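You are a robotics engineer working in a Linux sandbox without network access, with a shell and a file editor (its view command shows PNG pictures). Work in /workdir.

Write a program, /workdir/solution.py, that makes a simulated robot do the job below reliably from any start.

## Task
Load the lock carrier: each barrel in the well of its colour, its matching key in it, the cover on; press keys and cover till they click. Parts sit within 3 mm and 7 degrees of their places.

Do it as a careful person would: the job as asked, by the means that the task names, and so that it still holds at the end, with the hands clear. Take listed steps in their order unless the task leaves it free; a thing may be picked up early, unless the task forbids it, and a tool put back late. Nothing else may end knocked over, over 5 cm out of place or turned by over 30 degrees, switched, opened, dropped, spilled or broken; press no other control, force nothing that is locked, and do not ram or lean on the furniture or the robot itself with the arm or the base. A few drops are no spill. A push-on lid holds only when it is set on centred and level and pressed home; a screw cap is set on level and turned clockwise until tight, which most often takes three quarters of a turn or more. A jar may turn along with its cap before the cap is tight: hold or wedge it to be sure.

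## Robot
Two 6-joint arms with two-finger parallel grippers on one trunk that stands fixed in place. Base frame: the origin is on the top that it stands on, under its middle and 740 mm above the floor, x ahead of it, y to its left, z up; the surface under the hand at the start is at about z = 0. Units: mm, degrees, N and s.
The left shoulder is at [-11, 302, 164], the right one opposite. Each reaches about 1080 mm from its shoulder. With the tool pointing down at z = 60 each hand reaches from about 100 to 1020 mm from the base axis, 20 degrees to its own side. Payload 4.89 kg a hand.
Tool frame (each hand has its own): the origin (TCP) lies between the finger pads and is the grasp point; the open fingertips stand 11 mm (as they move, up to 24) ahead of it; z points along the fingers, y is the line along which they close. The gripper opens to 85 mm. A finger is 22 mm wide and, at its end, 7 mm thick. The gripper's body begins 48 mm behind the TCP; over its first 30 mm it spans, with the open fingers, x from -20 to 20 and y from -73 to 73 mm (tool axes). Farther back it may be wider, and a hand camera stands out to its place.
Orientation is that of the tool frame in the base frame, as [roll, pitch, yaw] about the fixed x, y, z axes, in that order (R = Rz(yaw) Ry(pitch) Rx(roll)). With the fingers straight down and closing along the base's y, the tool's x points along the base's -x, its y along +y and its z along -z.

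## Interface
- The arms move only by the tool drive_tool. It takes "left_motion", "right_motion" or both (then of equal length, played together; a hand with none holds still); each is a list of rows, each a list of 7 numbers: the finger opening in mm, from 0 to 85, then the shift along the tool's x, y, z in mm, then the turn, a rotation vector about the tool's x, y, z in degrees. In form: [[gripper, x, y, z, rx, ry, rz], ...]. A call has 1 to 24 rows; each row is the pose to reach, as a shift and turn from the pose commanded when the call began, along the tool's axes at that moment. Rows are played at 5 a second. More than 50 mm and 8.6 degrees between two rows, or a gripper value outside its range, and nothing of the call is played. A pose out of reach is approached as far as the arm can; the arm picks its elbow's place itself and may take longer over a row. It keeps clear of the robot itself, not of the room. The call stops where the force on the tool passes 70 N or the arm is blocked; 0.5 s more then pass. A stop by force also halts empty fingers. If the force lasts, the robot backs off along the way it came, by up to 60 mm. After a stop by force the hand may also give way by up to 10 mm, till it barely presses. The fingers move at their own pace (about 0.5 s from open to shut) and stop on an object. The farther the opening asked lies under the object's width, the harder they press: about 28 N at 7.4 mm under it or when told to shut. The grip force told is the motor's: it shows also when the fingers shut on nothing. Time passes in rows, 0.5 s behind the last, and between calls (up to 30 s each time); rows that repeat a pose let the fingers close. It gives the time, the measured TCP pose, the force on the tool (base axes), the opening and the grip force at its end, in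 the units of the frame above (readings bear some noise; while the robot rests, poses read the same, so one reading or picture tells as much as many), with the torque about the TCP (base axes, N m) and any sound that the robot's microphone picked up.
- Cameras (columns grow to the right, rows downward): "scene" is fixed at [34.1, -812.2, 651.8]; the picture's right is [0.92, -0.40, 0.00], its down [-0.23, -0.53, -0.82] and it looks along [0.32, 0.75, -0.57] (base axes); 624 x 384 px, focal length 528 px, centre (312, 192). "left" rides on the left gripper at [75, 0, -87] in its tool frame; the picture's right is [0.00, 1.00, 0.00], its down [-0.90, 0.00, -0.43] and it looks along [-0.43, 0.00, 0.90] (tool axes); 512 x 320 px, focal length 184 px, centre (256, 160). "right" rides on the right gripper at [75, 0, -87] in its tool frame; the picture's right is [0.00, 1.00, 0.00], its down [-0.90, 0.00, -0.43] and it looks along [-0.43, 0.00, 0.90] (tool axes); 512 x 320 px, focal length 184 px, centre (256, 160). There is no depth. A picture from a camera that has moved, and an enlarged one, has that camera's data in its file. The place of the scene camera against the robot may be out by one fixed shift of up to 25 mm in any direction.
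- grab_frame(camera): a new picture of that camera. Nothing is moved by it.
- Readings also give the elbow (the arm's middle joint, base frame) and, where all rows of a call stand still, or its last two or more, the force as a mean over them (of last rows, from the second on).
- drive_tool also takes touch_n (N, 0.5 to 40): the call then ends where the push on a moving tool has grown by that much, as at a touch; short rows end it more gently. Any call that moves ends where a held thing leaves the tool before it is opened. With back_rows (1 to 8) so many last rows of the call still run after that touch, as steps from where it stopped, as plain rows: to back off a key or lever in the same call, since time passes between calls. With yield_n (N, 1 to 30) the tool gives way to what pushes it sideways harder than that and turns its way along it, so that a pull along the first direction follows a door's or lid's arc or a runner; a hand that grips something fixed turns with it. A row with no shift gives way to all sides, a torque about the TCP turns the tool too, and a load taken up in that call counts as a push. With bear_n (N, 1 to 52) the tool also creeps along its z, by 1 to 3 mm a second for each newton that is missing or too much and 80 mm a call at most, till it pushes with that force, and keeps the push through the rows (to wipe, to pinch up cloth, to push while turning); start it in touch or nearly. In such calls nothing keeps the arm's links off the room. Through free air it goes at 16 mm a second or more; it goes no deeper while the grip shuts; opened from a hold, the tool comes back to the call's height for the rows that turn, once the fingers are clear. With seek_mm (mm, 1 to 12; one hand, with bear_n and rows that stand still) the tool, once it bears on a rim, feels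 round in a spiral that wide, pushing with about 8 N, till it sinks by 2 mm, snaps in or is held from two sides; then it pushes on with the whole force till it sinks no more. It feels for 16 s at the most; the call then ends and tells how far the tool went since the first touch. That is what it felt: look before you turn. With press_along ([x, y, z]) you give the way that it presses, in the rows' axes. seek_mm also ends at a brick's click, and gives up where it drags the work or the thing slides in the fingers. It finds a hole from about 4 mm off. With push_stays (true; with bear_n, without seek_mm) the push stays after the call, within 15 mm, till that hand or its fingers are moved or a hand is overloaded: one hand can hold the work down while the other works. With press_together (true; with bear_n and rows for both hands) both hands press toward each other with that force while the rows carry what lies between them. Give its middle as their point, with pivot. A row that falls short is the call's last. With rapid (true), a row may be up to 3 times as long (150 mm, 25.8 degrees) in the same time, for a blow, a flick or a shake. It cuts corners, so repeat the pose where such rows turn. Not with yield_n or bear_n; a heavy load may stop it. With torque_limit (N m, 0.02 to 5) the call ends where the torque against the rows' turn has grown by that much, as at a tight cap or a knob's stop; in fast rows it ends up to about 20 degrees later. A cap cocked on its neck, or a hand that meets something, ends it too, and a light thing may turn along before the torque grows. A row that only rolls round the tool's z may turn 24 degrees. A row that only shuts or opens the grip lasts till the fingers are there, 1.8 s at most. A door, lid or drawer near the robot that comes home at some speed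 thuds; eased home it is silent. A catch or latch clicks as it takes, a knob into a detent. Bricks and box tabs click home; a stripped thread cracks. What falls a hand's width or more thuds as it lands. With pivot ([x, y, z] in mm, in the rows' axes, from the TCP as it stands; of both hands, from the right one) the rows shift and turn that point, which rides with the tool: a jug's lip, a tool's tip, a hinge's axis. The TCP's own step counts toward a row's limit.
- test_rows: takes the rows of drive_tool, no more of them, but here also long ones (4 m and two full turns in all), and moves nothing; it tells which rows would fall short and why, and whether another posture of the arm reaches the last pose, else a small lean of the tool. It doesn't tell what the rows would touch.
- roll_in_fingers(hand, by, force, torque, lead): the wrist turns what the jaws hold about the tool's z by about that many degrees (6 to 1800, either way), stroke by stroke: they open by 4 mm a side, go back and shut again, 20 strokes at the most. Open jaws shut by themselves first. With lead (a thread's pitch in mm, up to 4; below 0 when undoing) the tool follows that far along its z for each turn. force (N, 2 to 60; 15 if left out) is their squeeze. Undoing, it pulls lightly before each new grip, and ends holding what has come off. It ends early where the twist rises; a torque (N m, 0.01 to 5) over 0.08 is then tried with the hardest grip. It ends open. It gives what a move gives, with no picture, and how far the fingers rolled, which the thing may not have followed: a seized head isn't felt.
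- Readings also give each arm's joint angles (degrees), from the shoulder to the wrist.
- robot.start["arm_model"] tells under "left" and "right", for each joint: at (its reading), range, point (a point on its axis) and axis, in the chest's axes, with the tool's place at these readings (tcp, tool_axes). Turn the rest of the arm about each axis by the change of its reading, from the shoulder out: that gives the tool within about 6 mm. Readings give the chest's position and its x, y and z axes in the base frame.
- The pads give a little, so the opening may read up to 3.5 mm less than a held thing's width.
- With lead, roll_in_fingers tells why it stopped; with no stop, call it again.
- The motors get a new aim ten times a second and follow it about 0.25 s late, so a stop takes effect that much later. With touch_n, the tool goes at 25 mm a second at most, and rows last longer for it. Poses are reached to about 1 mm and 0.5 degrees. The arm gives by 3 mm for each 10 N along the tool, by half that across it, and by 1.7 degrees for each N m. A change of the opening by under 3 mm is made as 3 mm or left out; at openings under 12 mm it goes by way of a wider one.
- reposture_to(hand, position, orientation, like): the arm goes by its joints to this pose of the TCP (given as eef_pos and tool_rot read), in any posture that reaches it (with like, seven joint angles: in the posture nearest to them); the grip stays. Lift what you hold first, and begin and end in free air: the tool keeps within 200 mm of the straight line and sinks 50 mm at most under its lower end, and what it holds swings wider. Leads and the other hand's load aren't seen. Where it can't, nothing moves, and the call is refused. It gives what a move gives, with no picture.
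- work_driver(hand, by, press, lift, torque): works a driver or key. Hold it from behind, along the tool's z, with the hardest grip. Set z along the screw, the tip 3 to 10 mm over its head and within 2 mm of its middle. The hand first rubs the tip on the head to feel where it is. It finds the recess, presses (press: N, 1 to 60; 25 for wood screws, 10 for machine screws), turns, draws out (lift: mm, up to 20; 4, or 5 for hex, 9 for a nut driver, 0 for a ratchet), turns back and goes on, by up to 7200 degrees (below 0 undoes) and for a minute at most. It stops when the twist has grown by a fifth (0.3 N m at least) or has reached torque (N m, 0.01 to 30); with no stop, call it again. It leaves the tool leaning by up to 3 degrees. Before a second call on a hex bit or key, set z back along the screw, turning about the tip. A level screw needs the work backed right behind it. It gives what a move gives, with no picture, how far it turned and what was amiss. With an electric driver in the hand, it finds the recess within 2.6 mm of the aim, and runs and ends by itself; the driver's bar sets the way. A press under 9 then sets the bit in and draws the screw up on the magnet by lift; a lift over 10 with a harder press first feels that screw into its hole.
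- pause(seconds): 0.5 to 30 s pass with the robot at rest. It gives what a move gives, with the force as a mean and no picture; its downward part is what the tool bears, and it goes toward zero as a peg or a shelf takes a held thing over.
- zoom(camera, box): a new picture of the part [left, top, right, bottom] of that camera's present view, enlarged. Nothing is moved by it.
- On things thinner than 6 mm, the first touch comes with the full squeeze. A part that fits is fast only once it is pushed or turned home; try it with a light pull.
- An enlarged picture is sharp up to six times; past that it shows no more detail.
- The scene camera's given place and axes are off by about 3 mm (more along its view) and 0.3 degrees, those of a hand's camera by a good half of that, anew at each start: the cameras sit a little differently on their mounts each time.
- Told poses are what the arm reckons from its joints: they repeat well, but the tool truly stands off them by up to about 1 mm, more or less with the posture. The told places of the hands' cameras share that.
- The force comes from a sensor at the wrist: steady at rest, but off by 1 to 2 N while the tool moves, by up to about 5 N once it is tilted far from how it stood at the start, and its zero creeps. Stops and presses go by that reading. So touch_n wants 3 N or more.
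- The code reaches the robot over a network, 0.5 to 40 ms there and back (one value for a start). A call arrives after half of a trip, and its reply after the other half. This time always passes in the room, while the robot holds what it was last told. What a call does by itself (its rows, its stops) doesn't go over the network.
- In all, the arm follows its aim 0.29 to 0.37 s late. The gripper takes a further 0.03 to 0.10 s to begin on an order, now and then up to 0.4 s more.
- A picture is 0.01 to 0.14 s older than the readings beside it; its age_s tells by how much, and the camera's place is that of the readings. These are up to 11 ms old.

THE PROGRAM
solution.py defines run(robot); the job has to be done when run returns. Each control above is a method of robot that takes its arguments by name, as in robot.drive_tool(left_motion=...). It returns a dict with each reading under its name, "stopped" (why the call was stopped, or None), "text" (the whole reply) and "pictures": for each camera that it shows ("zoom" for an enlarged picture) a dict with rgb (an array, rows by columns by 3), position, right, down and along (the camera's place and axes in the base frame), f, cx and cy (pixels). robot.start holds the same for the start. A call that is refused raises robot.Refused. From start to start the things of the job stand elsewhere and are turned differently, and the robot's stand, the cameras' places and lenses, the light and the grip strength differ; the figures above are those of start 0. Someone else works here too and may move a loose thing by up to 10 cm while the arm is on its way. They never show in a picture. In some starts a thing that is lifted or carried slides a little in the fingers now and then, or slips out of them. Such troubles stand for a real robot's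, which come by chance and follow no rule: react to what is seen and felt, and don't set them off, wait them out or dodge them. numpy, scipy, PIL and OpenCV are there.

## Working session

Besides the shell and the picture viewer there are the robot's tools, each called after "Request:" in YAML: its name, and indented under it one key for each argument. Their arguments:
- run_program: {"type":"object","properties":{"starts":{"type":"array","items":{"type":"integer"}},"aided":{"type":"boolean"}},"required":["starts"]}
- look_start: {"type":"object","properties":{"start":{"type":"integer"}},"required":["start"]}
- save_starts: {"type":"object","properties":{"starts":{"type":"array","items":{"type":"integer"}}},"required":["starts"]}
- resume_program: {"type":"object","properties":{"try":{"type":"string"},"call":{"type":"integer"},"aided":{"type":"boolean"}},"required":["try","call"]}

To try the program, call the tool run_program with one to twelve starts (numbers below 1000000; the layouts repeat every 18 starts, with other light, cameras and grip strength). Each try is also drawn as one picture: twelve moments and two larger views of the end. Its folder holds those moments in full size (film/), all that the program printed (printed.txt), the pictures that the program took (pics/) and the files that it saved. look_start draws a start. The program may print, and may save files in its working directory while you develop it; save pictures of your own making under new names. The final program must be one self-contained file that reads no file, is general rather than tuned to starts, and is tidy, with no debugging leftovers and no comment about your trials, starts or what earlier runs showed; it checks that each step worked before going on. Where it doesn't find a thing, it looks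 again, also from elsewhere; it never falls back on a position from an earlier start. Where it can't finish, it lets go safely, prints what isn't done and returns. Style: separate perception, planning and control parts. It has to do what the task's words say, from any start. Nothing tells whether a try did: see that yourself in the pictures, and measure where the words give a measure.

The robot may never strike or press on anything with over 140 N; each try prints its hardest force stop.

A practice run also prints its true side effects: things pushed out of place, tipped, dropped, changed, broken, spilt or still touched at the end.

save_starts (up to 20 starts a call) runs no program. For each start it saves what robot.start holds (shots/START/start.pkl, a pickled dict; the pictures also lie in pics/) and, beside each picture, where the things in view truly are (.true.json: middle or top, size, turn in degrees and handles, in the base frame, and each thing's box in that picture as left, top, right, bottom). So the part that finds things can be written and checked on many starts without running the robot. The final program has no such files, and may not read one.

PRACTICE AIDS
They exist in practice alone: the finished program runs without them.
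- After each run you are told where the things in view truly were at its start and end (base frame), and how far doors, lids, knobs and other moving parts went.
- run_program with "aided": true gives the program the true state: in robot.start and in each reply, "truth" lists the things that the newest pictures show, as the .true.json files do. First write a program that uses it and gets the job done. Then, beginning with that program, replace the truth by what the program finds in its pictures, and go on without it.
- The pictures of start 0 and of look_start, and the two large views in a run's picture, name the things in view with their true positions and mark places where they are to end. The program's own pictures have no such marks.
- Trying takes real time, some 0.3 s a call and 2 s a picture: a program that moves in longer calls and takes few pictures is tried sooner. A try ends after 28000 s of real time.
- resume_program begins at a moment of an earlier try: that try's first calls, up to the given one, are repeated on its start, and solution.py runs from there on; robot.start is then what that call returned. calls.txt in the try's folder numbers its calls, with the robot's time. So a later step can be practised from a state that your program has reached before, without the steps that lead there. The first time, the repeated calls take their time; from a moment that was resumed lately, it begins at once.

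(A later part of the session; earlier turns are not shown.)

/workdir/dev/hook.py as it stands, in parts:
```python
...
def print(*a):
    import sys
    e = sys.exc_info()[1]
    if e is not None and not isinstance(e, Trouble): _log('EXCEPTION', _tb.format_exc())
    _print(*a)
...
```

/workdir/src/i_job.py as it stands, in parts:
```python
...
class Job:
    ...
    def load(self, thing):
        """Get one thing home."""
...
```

```bash
cd /workdir; cat src/g_hand.py src/h_lookout.py
```

```text
# ======================================================================================
# Control: the hands
# ======================================================================================

class Trouble(Exception):
    """A step did not work out."""


@contextlib.contextmanager
def blamed_on(hand, tool):
    """If what follows does not work out, the planner is to shun this pose of the hand."""
    try:
        yield
    except Trouble:
        hand.failures.append(tool)
        raise


class Hand:
    """An arm with its gripper and its camera.

    While it has a load, gripped is that thing's pose in the tool frame as it was taken, and held as it was last seen.
    """

    def __init__(self, robot, side):
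        self.robot, self.side = robot, side
        self.linkage = Linkage(robot.start["arm_model"][side], robot.start["chest position"])
        self.clicks, self.working, self.failures = 0, True, []
        self.load = self.gripped = self.held = None
        self._read(robot.start)
        self.aim, self.opening = self.tool, 85.0
        self.eye = Eye(robot.start["pictures"][side], self.tool)
        self.rest = shift(490, -430 * self.linkage.inward, 330) @ DOWN

    def _read(self, reply):
        turn = Rotation.from_euler("xyz", reply[f"{self.side}_tool_rot"], degrees=True)
        self.tool = frame(reply[f"{self.side}_eef_pos"], turn.as_matrix())
        self.width = reply[f"{self.side}_gripper_width"]
        self.clicks += any(word in str(reply.get("heard")) for word in ("snap", "click"))

    def _rows(self, poses):
        """Poses as rows, their rotation vectors running on without a jump."""
        rows, turn = [], np.zeros(3)
        for pose in poses:
            step = offset(self.aim, pose)
            turn = min(step[3:], step[3:] - 360 * unit(step[3:]), key=lambda option: np.linalg.norm(option - turn))
            rows.append([float(self.opening), *step[:3].tolist(), *turn.tolist()])
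        return {f"{self.side}_motion": rows}

    def _drive(self, poses, **options):
        """One call. Gives why it was stopped, or None."""
        try:
            reply = self.robot.drive_tool(**self._rows(poses), **options)
        except self.robot.Refused as refusal:
            raise Trouble(f"the {self.side} arm refused a move: {refusal}") from refusal
        self._read(reply)
        lag = offset(poses[-1], self.tool)
        followed = not reply["stopped"] and np.abs(lag).max() < 1.5
        self.aim = poses[-1] @ nudge(0.4 * lag) if followed else self.tool
        return reply["stopped"]

    def can_follow(self, poses):
        """Whether the robot itself finds a way within reach."""
        picked = np.unique(np.linspace(0, len(poses) - 1, 24).round().astype(int))
        try:
            return "fall short" not in self.robot.test_rows(**self._rows([poses[k] for k in picked]))["text"]
        except self.robot.Refused:
            return True

    def follow(self, waypoints, pace=1.0):
        """Move through free air."""
        fine = [self.aim]
        for waypoint in waypoints:
            fine += between(fine[-1], waypoint, 8 * pace, 1.3 * pace)
        poses = [self.aim]
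        for pose, following in zip(fine[1:], fine[2:]):
            if not is_near(poses[-1], following, 44 * pace, 7 * pace):
                poses.append(pose)
        poses = poses[1:] + [fine[-1]] * 3
        while poses:
            count = next((k for k, pose in enumerate(poses[:24]) if apart(self.aim, pose)[1] > 105), min(len(poses), 24))
            stopped = self._drive(poses[:count])
            if stopped:
                raise Trouble(f"the {self.side} arm {stopped}")
            if not is_near(self.tool, poses[count - 1], 12, 5):
                raise Trouble(f"the {self.side} arm fell short")
            poses = poses[count:]

    def feel(self, goal):
        """Move straight and slowly. Gives whether something was touched on the way."""
        poses = between(self.aim, goal, 4.0, 2.0)
        return any(self._drive(poses[first:first + 24], touch_n=4.0) for first in range(0, len(poses), 24))

    def press(self, force, **options):
        """Push straight down with a force."""
        downward = self.aim[:3, :3].T @ -Z
        self._drive([self.aim] * 6, bear_n=force, press_along=downward.tolist(), **options)

    def grip(self, opening):
        self.opening = opening
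        self._drive([self.aim] * 3)

    def _see(self, picture):
        view = View(self.eye, picture, self.width)
        self.tool = view.tool
        return view

    def overview(self, balance=False):
        """The camera's whole picture."""
        picture = self.robot.grab_frame(camera=self.side)["pictures"][self.side]
        if balance:
            self.eye.balance(picture)
        return self._see(picture)

    def view(self, point, span):
        """A picture enlarged about a point, so that its height covers about so many mm there."""
        local = carry(inverse(self.tool @ self.eye.mount), point)
        local[2] = max(local[2], 30.0)
        size = np.clip(round(span * self.eye.focal / local[2] / 5), 11, 64) * np.array([8, 5])
        corner = np.clip(np.round((PICTURE_SIZE - size) / 2 + self.eye.focal * local[:2] / local[2]), 0, PICTURE_SIZE - size)
        reply = self.robot.zoom(camera=self.side, box=[int(edge) for edge in (*corner, *(corner + size))])
        return self._see(reply["pictures"]["zoom"])


class Crew:
    """Both hands. One works while the other rests."""

    def __init__(self, robot, scene):
        self.hands = [Hand(robot, side) for side in ("left", "right")]
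        self.planner = Planner(scene, self.hands)

    def rise(self):
        """Lift the hands above everything on the table, before any of it is known."""
        for hand in self.hands:
            hand.follow([hoisted(hand.tool, hand_skin(85), LEAFLET_TOP + 50)])

    def by_readiness(self):
        return sorted(self.hands, key=lambda hand: not hand.working)

    def park(self, hand):
        if hand.working:
            self._go(hand, hand.rest, hand.opening)
            hand.working = False

    def travel(self, hand, goal, opening):
        """Bring a hand over the things to a pose."""
        for other in self.hands:
            if other is not hand:
                self.park(other)
        hand.working = True
        self._go(hand, goal, opening)

    def _go(self, hand, goal, opening):
        load = None if hand.load is None else swept(hand.load.shape, hand.held)
        room = self.planner.room(hand, hand.load)
        way = room.route(hand.tool, goal, max(hand.width, opening), load)
        if way is None or not hand.can_follow(way):
            raise Trouble(f"the {hand.side} arm finds no way")
        hand.opening = opening
        hand.follow(way)


# ======================================================================================
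# Control: looking
# ======================================================================================

# Points of the table to look at from above, and the hand's heading there. The first three cover it.
STATIONS = [(340, -60, 0), (320, 190, 0), (320, -290, 0), (200, 100, 90), (200, -160, -90), (440, 300, 60),
            (440, -350, -60), (430, 0, 180), (280, 330, -60), (280, -380, 60), (300, 0, 90)]


class Lookout:
    """Takes the cameras to where they can see, and keeps the scene up to date."""

    def __init__(self, scene, crew):
        self.scene, self.crew = scene, crew

    def stand(self, hands, point, distance, slant, facing):
        """Bring the camera of one of the hands over a point. Gives that hand, or None."""
        for hand in hands:
            for tool in self.crew.planner.viewpoints(hand, point, distance, slant, facing)[:3]:
                with contextlib.suppress(Trouble):
                    self.crew.travel(hand, tool, hand.opening if hand.load else 85)
                    return hand
        return None

    def overlook(self, x, y, facing):
        """Look down on a stretch of the table and see to the large things. Gives the hand that looks, or None."""
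        scene, hand = self.scene, self.stand(self.crew.by_readiness(), (x, y, 0), 450, 9.5, facing)
        if hand is not None:
            wide = hand.overview(balance=True)
            self.review(wide)
            self.find_carrier(hand, wide)
            if scene.leaflet is None:
                scene.leaflet = search_leaflet(wide)
            if scene.board is None and scene.carrier is not None and hand.eye.calibrated:
                scene.board = search_board(wide, scene.carrier)
        return hand

    def visit(self, x, y, facing):
        """Search a stretch of the table for whatever is missing or unsure."""
        hand = self.overlook(x, y, facing)
        for side in (1, -1) if hand else ():
            self.identify(hand, hand.view((x, y, 0) + side * 105 * unit(hand.tool[:3, 0] * (1, 1, 0)), 290), SURE_FIT)

    def survey(self):
        """Find the carrier and all the things."""
        for station in STATIONS:
            hand = self.overlook(*station)
            if self.scene.carrier is not None:
                break
        else:
            raise Trouble("the carrier is nowhere to be seen")
        self.calibrate(hand)
        for k, station in enumerate(STATIONS):
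            if k < 3 or any(thing.pose is None for thing in self.scene.things):
                self.visit(*station)

    def find(self, thing, near):
        """Find a thing again that was last seen near a point."""
        if np.linalg.norm((near - self.scene.seats(thing)[0, :3, 3])[:2]) < 100 and self.look_at_seat(thing):
            return
        nearby = [(*near[:2], facing) for facing in (0, 100, -100)]
        for k, station in enumerate(nearby + STATIONS):
            self.visit(*station)
            if thing.merit > SURE_FIT or (thing.pose is not None and k >= 2):
                return
        if not self.look_at_seat(thing):
            raise Trouble("it is nowhere to be seen")

    def look_at_seat(self, thing):
        """Whether a thing is seen in its seat from either long side of the carrier."""
        for turn in (0, 180):
            seat = self.scene.seats(thing)[0]
            point = carry(seat, thing.kind.anchor)
            hand = self.stand(self.crew.by_readiness(), point, 210, 40, heading(seat[:3, 1]) + turn)
            if hand is not None:
                with contextlib.suppress(Trouble):
                    self.follow_carrier(hand, seat[:3, 3])
                    if self.in_seat(hand, thing):
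                        return True
        return False

    def find_carrier(self, hand, wide):
        """Search a wide view for the carrier, unless it is where it was."""
        scene = self.scene
        if scene.carrier is not None:
            area, share = paint_share(wide, CARRIER, "label", scene.carrier)
            if area < 1500 or share > 0.35:
                return
        rough = search_carrier(wide, scene.others())
        if rough is not None:
            close = hand.view(rough[:3, 3], 330)
            carrier = search_carrier(close, scene.others())
            wells = carrier is not None and (scene.wells or read_wells(close, carrier))
            if wells:
                scene.move_carrier(carrier)
                scene.wells = wells

    def review(self, wide):
        """Forget what a wide view shows to have been moved."""
        scene = self.scene
        for thing in scene.things:
            if thing.pose is not None and not thing.seated and is_gone(wide, thing, scene):
                thing.forget()
        if scene.leaflet is not None and leaflet_shows(wide, scene.leaflet) is False:
            moved = search_leaflet(wide)
            scene.leaflet = scene.leaflet if moved is None else moved
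        if scene.board is not None:
            area, share = paint_share(wide, BOARD, "dark", scene.board)
            moved = search_board(wide, scene.carrier) if area > 15000 and share < 0.7 else None
            if moved is not None and paint_share(wide, BOARD, "dark", moved)[1] > share + 0.12:
                scene.board = moved

    def identify(self, hand, view, enough):
        """Look closely at each unexplained patch that has the colour of a thing whose fit isn't good enough."""
        for colour in ("maroon", *COLOURS):
            things = [thing for thing in self.scene.things if thing.colour == colour and not thing.seated and thing is not hand.load]
            view.blank(colour, self.scene.fixtures(colour))
            for pixel in view.blobs(colour, 35, *things[0].kind.patch)[:10] if things else []:
                if any(thing.merit < enough for thing in things) and not self.scene.explains(view, pixel, colour, enough):
                    thing, fit = self.examine(hand, things, view.meet(pixel, 35))
                    if fit.merit > max(FAIR_FIT, thing.merit):
                        self.scene.place(thing, fit)

    def examine(self, hand, things, point):
        """Which of some things of one colour fits best about a point, and that fit."""
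        kind, colour = things[0].kind, things[0].colour
        view = hand.view(point, kind.search_span)
        view.blank(colour, self.scene.fixtures(colour))
        pixels = [pixel for pixel in view.blobs(colour, point[2], *kind.patch)
                  if np.linalg.norm(view.meet(pixel, point[2]) - point) < 0.25 * kind.search_span][:3]
        return max(((thing, recognise(view, thing, pixels, self.scene)) for thing in things), key=lambda pair: pair[1].merit)

    def inspect(self, hand, thing):
        """From just above a thing: measure it, and see that its neighbours are where they were."""
        point = carry(thing.pose, thing.kind.anchor)
        wide = hand.overview()
        self.review(wide)
        self.find_carrier(hand, wide)
        self.identify(hand, wide, FAIR_FIT)
        point = point if thing.pose is None else carry(thing.pose, thing.kind.anchor)
        fit = self.examine(hand, [thing], point)[1]
        if fit.merit < FAIR_FIT:
            thing.forget()
            raise Trouble("it is no longer where it was")
        self.scene.place(thing, fit)

    def calibrate(self, hand):
        """Learn how a camera sits on its mount from three views of the carrier."""
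        scene = self.scene
        for turn in (0, 25, -25):
            if hand.eye.calibrated:
                return
            views = []
            for facing in (-80, 0, 80):
                if self.stand([hand], scene.carrier[:3, 3], 270, 15, facing + turn):
                    if not views:
                        self.find_carrier(hand, hand.overview(balance=True))
                    views.append(hand.view(scene.carrier[:3, 3], 240))
            if len(views) > 1:
                error, carrier, mismatch = calibrate(views, scene.carrier, scene.others())
                if mismatch < 0.35:
                    hand.eye.error, hand.eye.calibrated = error, True
                    scene.move_carrier(on_floor(carrier))

    @staticmethod
    def in_hand(hand):
        """Measure how the load lies in the fingers. Where it is hard to see, the grasp itself has to tell."""
        thing = hand.load
        view = hand.view(carry(hand.tool @ hand.gripped, thing.kind.held_point), thing.kind.held_span)
        fit, slid = fit_held(view, thing, hand.gripped)
        hand.held = inverse(view.tool) @ fit.pose if fit.merit > FAIR_FIT else hand.gripped
        if slid and fit.merit > FINE_FIT:
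            hand.gripped = hand.held

    def follow_carrier(self, hand, point):
        """Measure the carrier round a point, and search for it if it is not where it was."""
        scene, view = self.scene, hand.view(point, 130)
        others = scene.others(hand.load) + ([(hand.load.shape, hand.tool @ hand.held)] if hand.load else [])
        carrier = follow_carrier(view, scene.carrier, others)
        if carrier is None:
            carrier = search_carrier(hand.overview(), others)
        for facing in (0, 60, -60):
            if carrier is None and self.stand([hand], scene.carrier[:3, 3], 400, 0, facing):
                carrier = search_carrier(hand.view(scene.carrier[:3, 3], 420), scene.others(hand.load))
        if carrier is None:
            raise Trouble("the carrier is no longer where it was")
        scene.move_carrier(carrier)

    def in_seat(self, hand, thing):
        """Whether a thing is seen in its seat from where the hand is."""
        view = hand.view(carry(self.scene.seats(thing)[0], thing.kind.anchor), thing.kind.held_span)
        fit = fit_seated(view, thing, self.scene)
        self.scene.place(thing, fit)
        if fit.merit < (FAIR_FIT if thing.clicked else SEATED_FIT) or not self.scene.sits(thing, ENTERED):
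            thing.forget()
        return thing.pose is not None
```

```bash
cd /workdir; cat src/i_job.py; cat dev/hook.py
```

```text
# ======================================================================================
# Control: taking, placing and pressing
# ======================================================================================

LOW_HOVER = 27.0
SEEK_WIDTHS = (3, 4, 5)
# The forces that are tried in turn till a thing clicks: while it is held, and with the fingertips.
HELD_PRESSES = {"barrel": (), "key": (14, 24, 34), "cover": (14, 24, 34, 48)}
FINGER_PRESSES = {"barrel": (15,), "key": (15, 30, 42, 52), "cover": (15, 30, 42, 52)}


class Worker:
    """The skills of the job."""

    def __init__(self, scene, crew, lookout):
        self.scene, self.crew, self.lookout, self.planner = scene, crew, lookout, crew.planner

    def approach(self, thing):
        """Bring a hand just above a thing, measured from there. Gives the move to make."""
        hand = None
        for _ in range(6):
            move = self.planner.plan(thing)
            if move is None:
                thing.forget()
                raise Trouble("no hand can take it where it is")
            above = backed(thing.pose @ move.grasp, LOOK_BACK)
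            if move.hand is hand and is_near(hand.tool, above, 25, 16):
                return move
            hand = move.hand
            self.lookout.calibrate(hand)
            with blamed_on(hand, backed(above, -LOOK_BACK)):
                self.crew.travel(hand, above, move.opening)
            self.lookout.inspect(hand, thing)
        raise Trouble("it does not keep still")

    def take(self, thing, move):
        """Grip a thing and lift it clear."""
        hand, pose, tool = move.hand, thing.pose, thing.pose @ move.grasp
        hand.opening = move.opening
        thing.forget()
        with blamed_on(hand, tool):
            hand.follow([backed(tool, LOOK_BACK), backed(tool, 32)], pace=0.6)
            blocked = hand.feel(tool) and not is_near(hand.tool, tool, 3, 3)
            if not blocked:
                hand.grip(0)
            if blocked or abs(hand.width - move.width + 1) > 3:
                hand.grip(move.opening)
                hand.follow([backed(tool, LOOK_BACK)], pace=0.5)
                raise Trouble("the fingers did not get hold of it")
        hand.load = thing
        hand.gripped = hand.held = inverse(hand.tool) @ pose
        hand.follow([raised(hand.aim, 30)], pace=0.25)
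        hand.follow([hoisted(hand.aim, swept(thing.shape, hand.held), CRUISING_HEIGHTS[0])], pace=0.6)
        self.check_grip(hand, move)

    @staticmethod
    def has_hold(hand, move):
        return hand.width > move.width - 4

    def check_grip(self, hand, move):
        if not self.has_hold(hand, move):
            raise Trouble("it slipped out of the fingers")

    def hover(self, hand, move):
        """Bring the load over its goal: high up if it comes from afar, else just over it. Gives whether it is low."""
        tool = move.goal @ inverse(hand.held)
        over = raised(tool, hand.tool[2, 3] - tool[2, 3])
        low = is_near(hand.tool, over, 14, 16)
        with blamed_on(hand, tool):
            if low:
                hand.follow([over, raised(tool, LOW_HOVER)], pace=0.5)
            else:
                points = np.r_[hand_skin(round(move.width)), swept(hand.load.shape, hand.held)]
                self.crew.travel(hand, hoisted(tool, points, CRUISING_HEIGHTS[0]), 0)
        self.check_grip(hand, move)
        return low

    def line_up(self, hand, move):
        """Carry the load till it hangs just over its goal, both measured there. Gives the move as it then stands."""
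        for _ in range(8):
            low, before = self.hover(hand, move), move.goal @ inverse(hand.held)
            self.lookout.in_hand(hand)
            if move.home:
                self.lookout.follow_carrier(hand, move.goal[:3, 3])
            move = self.planner.onward(hand, move)
            if move is None:
                raise Trouble("it cannot be set down as it lies in the fingers")
            tool = move.goal @ inverse(hand.held)
            if low and is_near(before, tool, 2.5, 3) and is_near(hand.tool, raised(tool, LOW_HOVER), 5, 4):
                hand.follow([raised(tool, LOW_HOVER)], pace=0.3)
                return move
        raise Trouble("it does not keep still")

    def deliver(self, hand, move):
        """Lower the load onto its spot or into its seat. Gives the move as it then stands."""
        for width in SEEK_WIDTHS:
            move = self.line_up(hand, move)
            tool = move.goal @ inverse(hand.held)
            hand.feel(raised(tool, -6))
            self.check_grip(hand, move)
            if move.home and (hand.tool - tool)[2, 3] > ENTERED:
                hand.press(8, seek_mm=width)
            if not move.home or (hand.tool - tool)[2, 3] <= ENTERED:
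                return move
            hand.follow([raised(hand.aim, LOW_HOVER + 4 - (hand.tool - tool)[2, 3])], pace=0.3)
        hand.failures.append(tool)
        raise Trouble("it does not go in")

    @staticmethod
    def press_home(hand, thing, forces, clicks):
        """Press harder and harder till more than so many clicks have been heard."""
        for force in forces:
            if hand.clicks == clicks:
                hand.press(force)
        thing.clicked = hand.clicks > clicks

    @staticmethod
    def let_go(hand, move):
        """Open the fingers and draw them back. What was to go home has yet to be seen there."""
        thing, hand.load = hand.load, None
        thing.pose = None if move.home else hand.tool @ hand.held
        hand.grip(opening_for(move.width, LEAVING_PLAY))
        hand.follow([backed(hand.aim, 25)], pace=0.25)
        hand.follow([backed(hand.aim, LOOK_BACK - 25)], pace=0.6)

    def put_down(self, hand, move):
        """Be rid of the load gently: on an open spot if that can be, else on whatever is under it."""
        with contextlib.suppress(Trouble):
            aside = self.planner.aside(hand, move) if self.has_hold(hand, move) else None
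            if aside is not None:
                self.crew.travel(hand, raised(aside.goal @ inverse(hand.held), LOW_HOVER + 20), 0)
                move = aside
        if self.has_hold(hand, move):
            hand.feel(raised(hand.tool, -hand.tool[2, 3]))
        if self.has_hold(hand, move):
            self.let_go(hand, move)
        hand.load = None

    def transfer(self, thing):
        """Make one move with a thing. If that fails with the thing in the fingers, it is put down."""
        move = self.approach(thing)
        hand, clicks = move.hand, move.hand.clicks
        try:
            self.take(thing, move)
            move = self.deliver(hand, move)
            self.press_home(hand, thing, HELD_PRESSES[thing.kind.name] if move.home else (), clicks)
            self.check_grip(hand, move)
            self.let_go(hand, move)
        finally:
            if hand.load:
                self.put_down(hand, move)
        if move.home and not self.lookout.in_seat(hand, thing):
            raise Trouble("it is not seen in its place")

    def push(self, thing):
        """Press a thing that sits in its seat home with the shut fingers."""
        top = carry(thing.pose, (0, 0, thing.shape.corners[:, 2].max()))
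        tools = np.array([frame(top) @ spin(Z, heading(thing.pose[:3, 0]) + yaw) @ DOWN @ spin(Y, tilt) @ shift(0, 0, -fingertip(0))
                          for yaw, tilt in grid(range(0, 360, 90), (0, -15, 15))])
        for hand in self.crew.by_readiness():
            costs = stance_costs(self.planner.room(hand, thing), tools, 0, 0, 1.0) + sight_costs(hand, tools)
            if np.isfinite(costs).any():
                break
        else:
            raise Trouble("no hand can press it")
        tool, clicks = tools[costs.argmin()], hand.clicks
        self.crew.travel(hand, raised(tool, 25), 0)
        hand.feel(raised(tool, -6))
        self.press_home(hand, thing, FINGER_PRESSES[thing.kind.name], clicks)
        thing.pushes += 1
        hand.follow([raised(hand.aim, 25), backed(tool, LOOK_BACK)], pace=0.5)
        hand.grip(40)
        if not self.lookout.in_seat(hand, thing):
            raise Trouble("it is not seen in its place")


# ======================================================================================
# The job
# ======================================================================================

ATTEMPTS = 14
MISHAPS = (Trouble, ArithmeticError, LookupError, TypeError, ValueError, cv2.error)


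class Job:
    """Barrels, keys and cover, each in its turn and checked before the next."""

    def __init__(self, robot):
        self.scene = Scene()
        self.crew = Crew(robot, self.scene)
        self.lookout = Lookout(self.scene, self.crew)
        self.worker = Worker(self.scene, self.crew, self.lookout)

    def is_home(self, thing):
        """Whether a thing is seen in its seat and has clicked, or is seen all the way down and needs no more pressing."""
        if thing.pose is None:
            return False
        return self.scene.sits(thing, ENTERED) if thing.clicked else (
            self.scene.sits(thing, 3.0) and (thing.kind is BARRELS or thing.pushes >= 2))

    def load(self, thing):
        """Get one thing home."""
        for _ in range(ATTEMPTS):
            try:
                if thing.pose is None:
                    self.lookout.find(thing, self.crew.by_readiness()[0].tool[:3, 3])
                elif self.scene.sits(thing, ENTERED) and thing.pushes < 3:
                    self.worker.push(thing)
                else:
                    thing.clicked, thing.pushes = False, 0
                    self.worker.transfer(thing)
            except MISHAPS as mishap:
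                print(f"{thing.name}: {mishap}")
            if self.is_home(thing):
                thing.seated = True
                return
        raise Trouble(f"the {thing.name} could not be put in its place")

    def do(self):
        self.crew.rise()
        self.lookout.survey()
        for thing in self.scene.things:
            self.load(thing)

    def finish(self):
        """Take the hands away and tell what is not done."""
        for hand in self.crew.hands:
            with contextlib.suppress(Trouble):
                self.crew.park(hand)
        left = [thing.name for thing in self.scene.things if not thing.seated]
        silent = [thing.name for thing in self.scene.things if thing.seated and thing.kind is not BARRELS and not thing.clicked]
        if left:
            print("Not done:", ", ".join(left))
        if silent:
            print("Pressed home, but no click was heard:", ", ".join(silent))
        if not left and not silent:
            print("The carrier is loaded.")


def run(robot):
    job = Job(robot)
    try:
        job.do()
    except MISHAPS as mishap:
        print(f"Giving up: {mishap}")
    finally:
        job.finish()


# ---- development logging ----
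import time as _time, pickle as _pickle, traceback as _tb
_LOG = []; _S = dict(calls=0, t=0, truth={}, cpu=_time.process_time())
def _log(*a):
    _LOG.append('[%d t%.0f] ' % (_S['calls'], _S['t']) + ' '.join(str(x) for x in a))
    with open('log.txt', 'a') as f: f.write(_LOG[-1] + '\n')
def _r(v, n=1): return np.round(np.asarray(v, float), n).tolist()
def _d(shape, pose): return 'None' if pose is None else '%s yaw %.0f lean %.0f' % (_r(carry(pose, shape.middle)), heading(pose[:3, 0]), lean(pose))
def _wrap(cls, name, after):
    f = getattr(cls, name)
    def g(self, *a, **k):
        pre = getattr(self, 'aim', None); t0 = _time.process_time()
        r = f(self, *a, **k); _S['dt'] = _time.process_time() - t0; _S['pre'] = pre; after(self, r, *a, **k); return r
    setattr(cls, name, g)
def _mv(m): return 'None' if m is None else '%s cost %.1f w %.0f home %s tilt-in-thing %.0f goal %s tool lean %.0f' % (m.hand.side, m.cost, m.width, m.home, 180 - lean(m.grasp), _r(m.goal[:3, 3], 0), 180 - lean(m.goal @ m.grasp))
_wrap(Planner, 'plan', lambda s, r, th: _log('plan', th.name, _mv(r), 'cpu %.1f' % _S['dt']))
_wrap(Planner, 'onward', lambda s, r, h, m: _log('  onward', _mv(r)))
_wrap(Scene, 'place', lambda s, r, th, fit: _log('  place', th.name, '%.2f' % fit.merit, _d(th.shape, fit.pose),
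      'seat', _r(offset(s.seat_near(th, fit.pose), fit.pose)) if apart(s.seat_near(th, fit.pose), fit.pose)[0] < 20 else '-'))
_wrap(Lookout, 'examine', lambda s, r, h, ths, p: r[1].merit < SURE_FIT and _log('  weak', r[0].name, '%.2f' % r[1].merit, _r(p, 0)))
_wrap(Lookout, 'visit', lambda s, r, *a, **k: _log('visited', a, 'board', _d(BOARD, s.scene.board), 'leaflet', None if s.scene.leaflet is None else _r(s.scene.leaflet[:2, 3], 0), 'missing', [t.name for t in s.scene.things if t.pose is None]))
_wrap(Hand, 'feel', lambda s, r, goal: _log('  feel', r, 'off', _r(s.tool[:3, 3] - goal[:3, 3]), 'rot', _r(offset(goal, s.tool)[3:]), 'f', _S['force'][s.side], 'w', s.width, 'clicks', s.clicks))
_wrap(Hand, 'press', lambda s, r, f, **k: _log('  press', f, k, 'moved', _r(s.tool[:3, 3] - _S['pre'][:3, 3]), 'f', _S['force'][s.side], 'clicks', s.clicks))
_wrap(Hand, 'grip', lambda s, r, o: _log('  grip', o, 'w', s.width, 'moved', _r(s.tool[:3, 3] - _S['pre'][:3, 3]), 'f', _S['force'][s.side]))
_mc = Scene.move_carrier
def _move(s, p):
    if s.carrier is None or apart(s.carrier, p)[0] > 0.8: _log('  carrier', _d(CARRIER, p), '' if s.carrier is None else _r(offset(s.carrier, p)[[0, 1, 5]]))
    _mc(s, p)
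Scene.move_carrier = _move
_fh = fit_held
def fit_held(view, thing, held):
    r = _fh(view, thing, held); pv = shift(0, 0, 15)
    _log('  held', thing.name, '%.2f' % r[0].merit, 'SLID' if r[1] else '', _r(offset(pv, inverse(view.tool) @ r[0].pose @ inverse(held) @ pv))); return r
_fc = follow_carrier
def follow_carrier(view, guess, others):
    r = _fc(view, guess, others)
    if r is None: _log('  follow_carrier failed')
    return r
_cal = calibrate
def calibrate(*a):
    r = _cal(*a); _log('  calibrate', len(a[0]), _r(r[0], 2), '%.2f' % r[2]); return r
_ig = is_gone
def is_gone(view, thing, scene):
    r = _ig(view, thing, scene)
    if r: _log('  GONE', thing.name, _r(own_areas(view, thing.shape, thing.colour, thing.pose), 0))
    return r
_ti = Trouble.__init__
def _tinit(s, m): _log('TROUBLE', m); _ti(s, m)
Trouble.__init__ = _tinit
def _dump(job, name):
    sc = job.scene
    _pickle.dump(dict(carrier=sc.carrier, wells=sc.wells, board=sc.board, leaflet=sc.leaflet, sockets=sc.sockets, poses=[t.pose for t in sc.things],
                      eyes=[(h.eye.error, h.eye.cast) for h in job.crew.hands]), open(name, 'wb'))
_wrap(Lookout, 'survey', lambda s, r: _dump(s, 'scene.pkl'))
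_REC = []
_vi = View.__init__
def _vinit(s, eye, picture, opening):
    _vi(s, eye, picture, opening)
    s.rec = dict(n=_S.get('pics', 0) - 1, meta={k: v for k, v in picture.items() if k != 'rgb'}, opening=opening, eye=dict(eye.__dict__), truth=_S['truth'], call=_S['calls'])
View.__init__ = _vinit
def _state(sc): return dict(carrier=sc.carrier, wells=sc.wells, board=sc.board, leaflet=sc.leaflet, sockets=dict(sc.sockets), poses=[t.pose for t in sc.things], seated=[t.seated for t in sc.things], merits=[t.merit for t in sc.things])
_ji = Job.__init__
def _jinit(s, robot): _ji(s, robot); _S['scene'] = s.scene
Job.__init__ = _jinit
def _true(view, thing):
    name = {'barrel': '%s lock barrel', 'key': '%s door key', 'cover': 'clear carrier cover%.0s'}[thing.kind.name] % thing.colour
    tr = view.rec['truth']; tr = tr if isinstance(tr, list) else list(tr.values()) if tr else []
    return next((t for t in tr if isinstance(t, dict) and t.get('name') == name), None)
def _record(name):
    f = globals()[name]
    def g(view, thing, *a, **k):
        if _S.get('depth'): return f(view, thing, *a, **k)
        _S['depth'] = 1
        try: r = f(view, thing, *a, **k)
        finally: _S['depth'] = 0
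        t = _true(view, thing); out = r; r = r[0] if name == 'fit_held' else r
        _REC.append(dict(what=name, view=view.rec, thing=_S['scene'].things.index(thing), arg=None if name == 'fit_seated' else a[0], fit=tuple(r), state=_state(_S['scene']), true=t))
        if t and r.pose is not None and r.merit > 0.25 and (name != 'recognise' or np.abs(carry(r.pose, thing.shape.middle) - t['centre']).max() < 60): _log('     ', name, 'error', _r(carry(r.pose, thing.shape.middle) - t['centre']), 'lean %.0f/%s' % (lean(r.pose), t.get('tilt')))
        return out
    globals()[name] = g
for _n in ('fit_held', 'recognise', 'fit_seated'): _record(_n)
_print = print
def print(*a):
    import sys
    e = sys.exc_info()[1]
    if e is not None and not isinstance(e, Trouble): _log('EXCEPTION', _tb.format_exc())
    _print(*a)
_run = run
def run(robot):
    class Spy:
        def __getattr__(s, n):
            f = getattr(robot, n)
            if not callable(f) or n == 'Refused': return f
            def g(**k):
                _S['calls'] += 1
                r = f(**k); _S['t'] = r.get('t', _S['t'])
                _S['pics'] = _S.get('pics', 0) + len(r.get('pictures') or {})
                if 'left_force' in r: _S['force'] = {k: r.get(k + '_force') for k in ('left', 'right')}
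                if r.get('truth'): _S['truth'] = r['truth']
                if r.get('stopped') and 'as much as was asked' not in r['stopped']: _log('  STOPPED', r['stopped'][:150])
                if r.get('heard'): _log('  heard', r['heard'])
                return r
            return g
    try: _run(Spy())
    except Exception: _log(_tb.format_exc()); raise
    finally: _pickle.dump(_REC, open('rec.pkl', 'wb'))
    print('calls', _S['calls'], 'cpu %.0f' % (_time.process_time() - _S['cpu']))
```

```bash
cd /workdir; sed -n 220,245p src/b_shapes.py; sed -n 1,68p src/d_things.py; cat dev/p2.py dev/p6.py dev/p8.py dev/p9.py dev/ed.py
```

```text
BOARD = board_shape()
LEAFLET = Shape([leaflet_sheet(LEAFLET_TOP)], spacing=10.0, outlined=[])
LEAFLET_FOOT = Shape([leaflet_sheet(35), box((-30, 30), (-260, 260), (-1, 0), "table")], spacing=5.0, outlined=[])
KEY_SOCKET = Shape([box((-22.5, 22.5), (-28.5, 28.5), (-KEY_SHOULDER, 0), "wood"),
                    box((-33, 33), (-39, 39), (-KEY_SHOULDER, BOARD_TOP - KEY_SHOULDER), "wood")], spacing=8.0, outlined=[])


def fingertip(opening):
    """How far the fingertips stand ahead of the TCP."""
    return np.sqrt(57.0 ** 2 - (opening / 2 - 5.5) ** 2) - 32.4


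def finger_solids(opening):
    """The fingers and their links in the tool frame."""
    tip, half = fingertip(opening), opening / 2
    pad = grid((-11, 11), (half, half + 7.5), (tip - 38, tip))
    back = grid((-7.5, 7.5), (half + 7, half + 13), (tip - 38, tip - 5))
    link = np.r_[grid((-14, 14), (half + 1, half + 20), [tip - 37]), grid((-17, 17), [half + 32], [tip - 47]),
                 grid((-20, 20), (8, 69), [-80])]
    return [Solid(corners * (1, side, 1)) for corners in (pad, back, link) for side in (1, -1)]


PALM = box((-20, 20), (-42, 42), (-98, -47))
HAND_BODY = [PALM, prism(ring(38, 0, 12), -215, -96), box((-56, -28), (-18, 18), (-124, -80)),
             box((-14, 14), (-14, 14), (-14, 14)).moved(shift(81, 0, -99) @ spin(Y, -25.5)),
             Solid(np.r_[grid([36], (-7, 7), (-127, -112)), grid([72], (-7, 7), (-112, -97))])]


# ======================================================================================
# Perception: the things and where they are
# ======================================================================================

# How a kind of thing can rest, a point in its coloured part, the area (mm2) that this part can show,
# how many mm of picture it takes to find the thing, and where and how widely to look at it in the fingers.
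Kind = namedtuple("Kind", "name shape rests anchor patch search_span held_point held_span")
Fit = namedtuple("Fit", "merit pose")

BARRELS = Kind("barrel", BARREL, [BARREL.resting(turn) for turn in (
    np.eye(4), spin(X, 90) @ spin(Z, BARREL_ROLL), spin(X, 90) @ spin(Z, -BARREL_ROLL), spin(X, -90), spin(X, 90),
    spin(X, 180))], (0, 0, 35), (25, 1800), 110, (0, 0, 24), 70)
KEYS = Kind("key", KEY, [KEY.resting(spin(Y, 90))], (0, 0, 14), (25, 1800), 110, (0, 0, 5), 60)
COVERS = Kind("cover", COVER, [COVER.resting(turn) for turn in (np.eye(4), spin(X, 90))], (0, 0, 84), (250, 3500), 330, (0, 0, 84), 110)

KEY_IN_BOARD = shift(0, 0, KEY_SHOULDER)
ANY_TURNS = np.array([frame(rotation=turn) for turn in Rotation.random(2000, random_state=0).as_matrix()])
FAIR_FIT, SURE_FIT, SEATED_FIT, FINE_FIT = 0.27, 0.45, 0.55, 0.65
# How high over its seat a thing can be and yet have entered it.
ENTERED = 11.0

# How far off a first guess is likely to be, along and about the axes of the base, the seat or the tool.
RESTING_SPREAD = (4, 4, 0.15, 0.2, 0.2, 8)
TUMBLED_SPREAD = (2, 2, 0.7, 6, 6, 6)
SEATED_SPREAD = (0.7, 0.7, 1.5, 0.5, 0.5, 2)
HELD_SPREAD = (0.3, 0.4, 0.4, 0.4, 0.5, 1.5)
SLID_SPREAD = (0.5, 0.4, 1, 0.5, 3, 3)


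class Thing:
    """A part that goes into the carrier. Its pose is None while its place is not known."""

    def __init__(self, kind, colour):
        self.kind, self.shape, self.colour = kind, kind.shape, colour
        self.name = "cover" if kind is COVERS else f"{colour} {kind.name}"
        self.pose, self.merit = None, 0.0
        self.seated, self.clicked, self.pushes = False, False, 0

    def forget(self):
        self.pose, self.merit = None, 0.0


def in_socket(thing, pose):
    """Whether a pose is that of a key which stands in the keys' block."""
    return thing.kind is KEYS and lean(pose) < 3 and abs(pose[2, 3] - KEY_SHOULDER) < 1.5


def blocks_of(things):
    return [block.moved(pose) for shape, pose in things for block in shape.blocks]


def surface(solids, points, margin=0.0):
    """The height of the table, or of solids on it that are grown by a margin, under points."""
    heights, slack = np.zeros(points.shape[:-1]), 1.5 * abs(margin)
    for solid in solids:
        near = ((points[..., :2] > solid.low[:2] - slack) & (points[..., :2] < solid.high[:2] + slack)).all(-1)
        heights[near] = np.maximum(heights[near], solid.top(points[near], margin))
    return heights


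class Scene:
    """What is known of the table."""

    def __init__(self):
        self.carrier = self.wells = self.board = self.leaflet = None
        self.sockets = {}
exec(open('/workdir/dev/off.py').read())
import pickle
class Fake: start=pickle.load(open('/workdir/shots/0/start.pkl','rb'))
def setup(path):
    d=pickle.load(open(path,'rb')); S=Scene()
    for k in ('carrier','wells','board','leaflet','sockets'): setattr(S,k,d[k])
    for t,p in zip(S.things,d['poses']): t.pose=p
    C=Crew(Fake,S); C.hands[1].working=False
    for h in C.hands: h.tool=h.rest
    return S,C
def mv(m): return 'None' if m is None else '%s c%.1f w%.0f %s t%.0f' % (m.hand.side[0], m.cost, m.width, 'H' if m.home else m.goal[:3,3].round().astype(int).tolist(), 180 - lean(m.grasp))
exec(open('/workdir/dev/p2.py').read())
for f in sys.argv[1:]:
    S,C=setup(f); P=C.planner; out=[]
    for t in S.things:
        if t.pose is None: out.append('?'); 
        else:
            S.place(t,Fit(1,t.pose)); seq=[]
            for _ in range(3):
                t0=time.time(); m=P.plan(t); seq.append(mv(m)+(' (%.0fs)'%(time.time()-t0) if time.time()-t0>3 else ''))
                if m is None or m.home: break
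                t.pose=m.goal
            out.append(' > '.join(seq))
        t.pose=S.seats(t)[0]; t.seated=True
    print(f,' | '.join(out),flush=True)
exec(open('/workdir/dev/p2.py').read())
S,C=setup('runs/017_start11/scene.pkl'); P=C.planner
for t in S.things[:12]: t.pose=S.seats(t)[0]; t.seated=True
t=S.things[12]; print(desc(t.shape,t.pose),carry(t.pose,(0,0,84)))
L,R=C.hands
for rest in [(490,430,330),(480,560,360),(400,680,360),(200,800,360),(-100,850,360)]:
    L.rest=shift(*rest)@DOWN; a=L.linkage.angles(L.rest[None]); room=P.room(R,t)
    g=grasps_of(t,t.pose,PINCHES['cover'][1],ROOMY); T=t.pose@g.tools
    out=[]
    for b in T:
        ang,ok=R.linkage.angles(b[None])
        if not ok[0]: continue
        rods=R.linkage.rods(ang); worst=(1e9,)
        for k,(s,e,r) in enumerate(rods[2:],2):
            pts=s[:,None]+np.linspace(0,1,12)[:,None]*(e-s)[:,None]
            for j,rod in enumerate(room.rods): worst=min(worst,(round(float(rod_gap(pts,rod)[0]-r)),k,j-2))
        out.append((int(180-lean(b)),worst))
    print(rest,np.degrees(a[0][0]).round(),a[1],out)
exec(open('/workdir/dev/p2.py').read())
S=Scene(); C=Crew(Fake,S); P=C.planner; L,R=C.hands
print(np.degrees(L.linkage.low).round(),np.degrees(L.linkage.high).round())
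xs=np.arange(100,501,30); ys=np.arange(-540,541,30)
def cover(rests):
    M=np.zeros((len(xs),len(ys)),int)
    for h,o,bit in ((L,R,1),(R,L,2)):
        o.rest=rests[o.side]; room=P.room(h)
        for i,x in enumerate(xs):
            T=spread_out(grid([x],ys,[35]),range(0,360,45))@DOWN
            ok=room.reaches(T)&room.reaches(raised(T,110))&room.reaches(raised(T,215))
            M[i]+=bit*(ok.reshape(len(ys),-1).sum(1)>=4)
    return M
def rest(h,hd,sh,el):
    s=-h.linkage.inward
    return h.linkage.tools(np.radians([[s*hd,sh,el,sh+el,0,s*hd]]))[0]
maps=[]
for cand in [(19,-11,103),(0,-10,45),(-15,-10,45),(-30,-10,45),(-15,-25,55)]:
    r={h.side:rest(h,*cand) for h in C.hands}; print(cand,r['left'][:3,3].round(),L.linkage.angles(r['left'][None])[1],P.room(L).reaches(r['left'][None]))
    maps.append(cover(r))
for i,x in enumerate(xs): print('%3d '%x+' | '.join(''.join(' lr#'[v] for v in M[i]) for M in maps))
def sub(p,a,b):
    p='/workdir/'+p; s=open(p).read(); assert s.count(a)==1,(p,a,s.count(a)); open(p,'w').write(s.replace(a,b))
def span(p,a,b,new):
    "replace from the start of a up to (not including) b"
    p='/workdir/'+p; s=open(p).read(); assert s.count(a)==1,(p,a,s.count(a)); i=s.index(a); j=len(s) if b is None else s.index(b,i); open(p,'w').write(s[:i]+new+s[j:])
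```

```bash
cd /workdir; ls shots/11 shots/11/pics; python - <<'E'
import json
for s in range(18):
    import glob
    f=sorted(glob.glob(f'shots/{s}/pics/*scene*.true.json'))[0]
    d=json.load(open(f))
    things=d if isinstance(d,list) else d.get('things',d)
    if s==0: print(type(d), things if not isinstance(things,list) else things[0])
    for t in things:
        if 'cover' in t['name']: print(s,{k:v for k,v in t.items() if k not in('box','name')})
E
```

```text
shots/11:
pics
start.pkl

shots/11/pics:
000_left.json
000_left.png
000_left.true.json
000_right.json
000_right.png
000_right.true.json
000_scene.json
000_scene.png
000_scene.true.json
<class 'dict'> {'name': 'lock carrier', 'centre': [277.0, -73.0, 17.0], 'size': [250.0, 90.0, 34.0], 'yaw': 134.0, 'tilt': 0, 'foot_top_z': [0.0, 34.0], 'box': [223, 215, 345, 283]}
0 {'centre': [422.0, 253.0, 37.0], 'size': [234.0, 56.0, 93.0], 'yaw': 15.0, 'tilt': 90, 'foot_top_z': [9.0, 65.0]}
1 {'centre': [318.0, 297.0, 37.0], 'size': [234.0, 56.0, 93.0], 'yaw': 27.0, 'tilt': 90, 'foot_top_z': [9.0, 65.0]}
2 {'centre': [310.0, 227.0, 56.0], 'size': [234.0, 56.0, 93.0], 'yaw': 5.0, 'tilt': 0, 'foot_top_z': [9.0, 102.0]}
3 {'centre': [193.0, 215.0, 37.0], 'size': [234.0, 56.0, 93.0], 'yaw': -14.0, 'tilt': 90, 'foot_top_z': [9.0, 65.0]}
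4 {'centre': [364.0, 227.0, 37.0], 'size': [234.0, 56.0, 93.0], 'yaw': -3.0, 'tilt': 90, 'foot_top_z': [9.0, 65.0]}
5 {'centre': [382.0, 311.0, 37.0], 'size': [234.0, 56.0, 93.0], 'yaw': 169.0, 'tilt': 90, 'foot_top_z': [9.0, 65.0]}
6 {'centre': [264.0, 226.0, 37.0], 'size': [234.0, 56.0, 93.0], 'yaw': 16.0, 'tilt': 90, 'foot_top_z': [9.0, 65.0]}
7 {'centre': [328.0, 196.0, 37.0], 'size': [234.0, 56.0, 93.0], 'yaw': -12.0, 'tilt': 90, 'foot_top_z': [9.0, 65.0]}
8 {'centre': [384.0, 321.0, 37.0], 'size': [234.0, 56.0, 93.0], 'yaw': -178.0, 'tilt': 90, 'foot_top_z': [9.0, 65.0]}
9 {'centre': [309.0, 234.0, 37.0], 'size': [234.0, 56.0, 93.0], 'yaw': -9.0, 'tilt': 90, 'foot_top_z': [9.0, 65.0]}
10 {'centre': [277.0, 208.0, 56.0], 'size': [234.0, 56.0, 93.0], 'yaw': 20.0, 'tilt': 0, 'foot_top_z': [9.0, 102.0]}
11 {'centre': [168.0, 276.0, 37.0], 'size': [234.0, 56.0, 93.0], 'yaw': -176.0, 'tilt': 90, 'foot_top_z': [9.0, 65.0]}
12 {'centre': [290.0, 242.0, 37.0], 'size': [234.0, 56.0, 93.0], 'yaw': 178.0, 'tilt': 90, 'foot_top_z': [9.0, 65.0]}
13 {'centre': [302.0, 219.0, 37.0], 'size': [234.0, 56.0, 93.0], 'yaw': -11.0, 'tilt': 90, 'foot_top_z': [9.0, 65.0]}
14 {'centre': [339.0, 228.0, 37.0], 'size': [234.0, 56.0, 93.0], 'yaw': -163.0, 'tilt': 90, 'foot_top_z': [9.0, 65.0]}
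15 {'centre': [287.0, 332.0, 37.0], 'size': [234.0, 56.0, 93.0], 'yaw': 0.0, 'tilt': 90, 'foot_top_z': [9.0, 65.0]}
16 {'centre': [304.0, 216.0, 37.0], 'size': [234.0, 56.0, 93.0], 'yaw': 6.0, 'tilt': 90, 'foot_top_z': [9.0, 65.0]}
17 {'centre': [407.0, 212.0, 37.0], 'size': [234.0, 56.0, 93.0], 'yaw': 175.0, 'tilt': 90, 'foot_top_z': [9.0, 65.0]}
```

```bash
cd /workdir; ls runs/017_start11 runs/017_start11/film | head -40; tail -30 runs/017_start11/log.txt
```

```text
runs/017_start11:
calls.txt
film
film.png
log.txt
pics
printed.txt
rec.pkl
scene.pkl
solution.py

runs/017_start11/film:
00_0s.png
01_29s.png
02_67s.png
03_100s.png
04_128s.png
05_186s.png
06_230s.png
07_326s.png
08_403s.png
09_501s.png
10_698s.png
11_748s.png
[422 t644] visited (340, -60, 0) board [264.5, 208.8, 4.5] yaw 97 lean 0 leaflet [461.0, -92.0] missing ['cover']
[427 t651]       recognise error [-0.2, 0.3, -0.0] lean 90/90
[427 t651]   weak cover 0.39 [169.0, 316.0, 35.0]
[427 t651]   place cover 0.39 [167.8, 276.3, 37.0] yaw -176 lean 90 seat -
[428 t651] visited (320, 190, 0) board [264.5, 208.8, 4.5] yaw 97 lean 0 leaflet [461.0, -92.0] missing []
[428 t651] plan cover None cpu 7.2
[428 t651] TROUBLE no hand can take it where it is
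[433 t665] visited (np.float64(382.89716014104937), np.float64(189.39932051246956), 0) board [264.5, 208.8, 4.5] yaw 97 lean 0 leaflet [461.0, -92.0] missing ['cover']
[440 t671]       recognise error [-0.2, 0.0, -0.0] lean 90/90
[440 t671]   weak cover 0.35 [179.0, 317.0, 35.0]
[440 t671]   place cover 0.35 [167.8, 276.0, 37.0] yaw -176 lean 90 seat -
[440 t671] visited (np.float64(382.89716014104937), np.float64(189.39932051246956), 100) board [264.5, 208.8, 4.5] yaw 97 lean 0 leaflet [461.0, -92.0] missing []
[447 t685] visited (np.float64(382.89716014104937), np.float64(189.39932051246956), -100) board [264.5, 208.8, 4.5] yaw 97 lean 0 leaflet [461.0, -92.0] missing []
[447 t685] plan cover None cpu 8.0
[447 t685] TROUBLE no hand can take it where it is
[452 t698]       recognise error [-0.7, 0.4, -0.0] lean 90/90
[452 t698]   place cover 0.53 [167.3, 276.4, 37.0] yaw -177 lean 90 seat -
[453 t698] visited (np.float64(371.5794226485223), np.float64(128.49878902037872), 0) board [264.5, 208.8, 4.5] yaw 97 lean 0 leaflet [461.0, -92.0] missing []
[453 t698] plan cover None cpu 7.7
[453 t698] TROUBLE no hand can take it where it is
[458 t712] visited (np.float64(434.4713929100568), np.float64(128.31052393949815), 0) board [264.5, 208.8, 4.5] yaw 97 lean 0 leaflet [461.0, -92.0] missing ['cover']
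[463 t717] visited (np.float64(434.4713929100568), np.float64(128.31052393949815), 100) board [264.5, 208.8, 4.5] yaw 97 lean 0 leaflet [461.0, -92.0] missing ['cover']
[469 t726] visited (np.float64(434.4713929100568), np.float64(128.31052393949815), -100) board [264.5, 208.8, 4.5] yaw 97 lean 0 leaflet [461.0, -92.0] missing ['cover']
[474 t731]   weak cover 0.07 [190.0, -57.0, 35.0]
[475 t731] visited (340, -60, 0) board [264.5, 208.8, 4.5] yaw 97 lean 0 leaflet [461.0, -92.0] missing ['cover']
[480 t739]       recognise error [-0.0, 0.2, -0.0] lean 90/90
[480 t739]   weak cover 0.36 [172.0, 316.0, 35.0]
[480 t739]   place cover 0.36 [168.0, 276.2, 37.0] yaw -176 lean 90 seat -
[481 t739] visited (320, 190, 0) board [264.5, 208.8, 4.5] yaw 97 lean 0 leaflet [461.0, -92.0] missing []
[481 t739] TROUBLE the cover could not be put in its place
```

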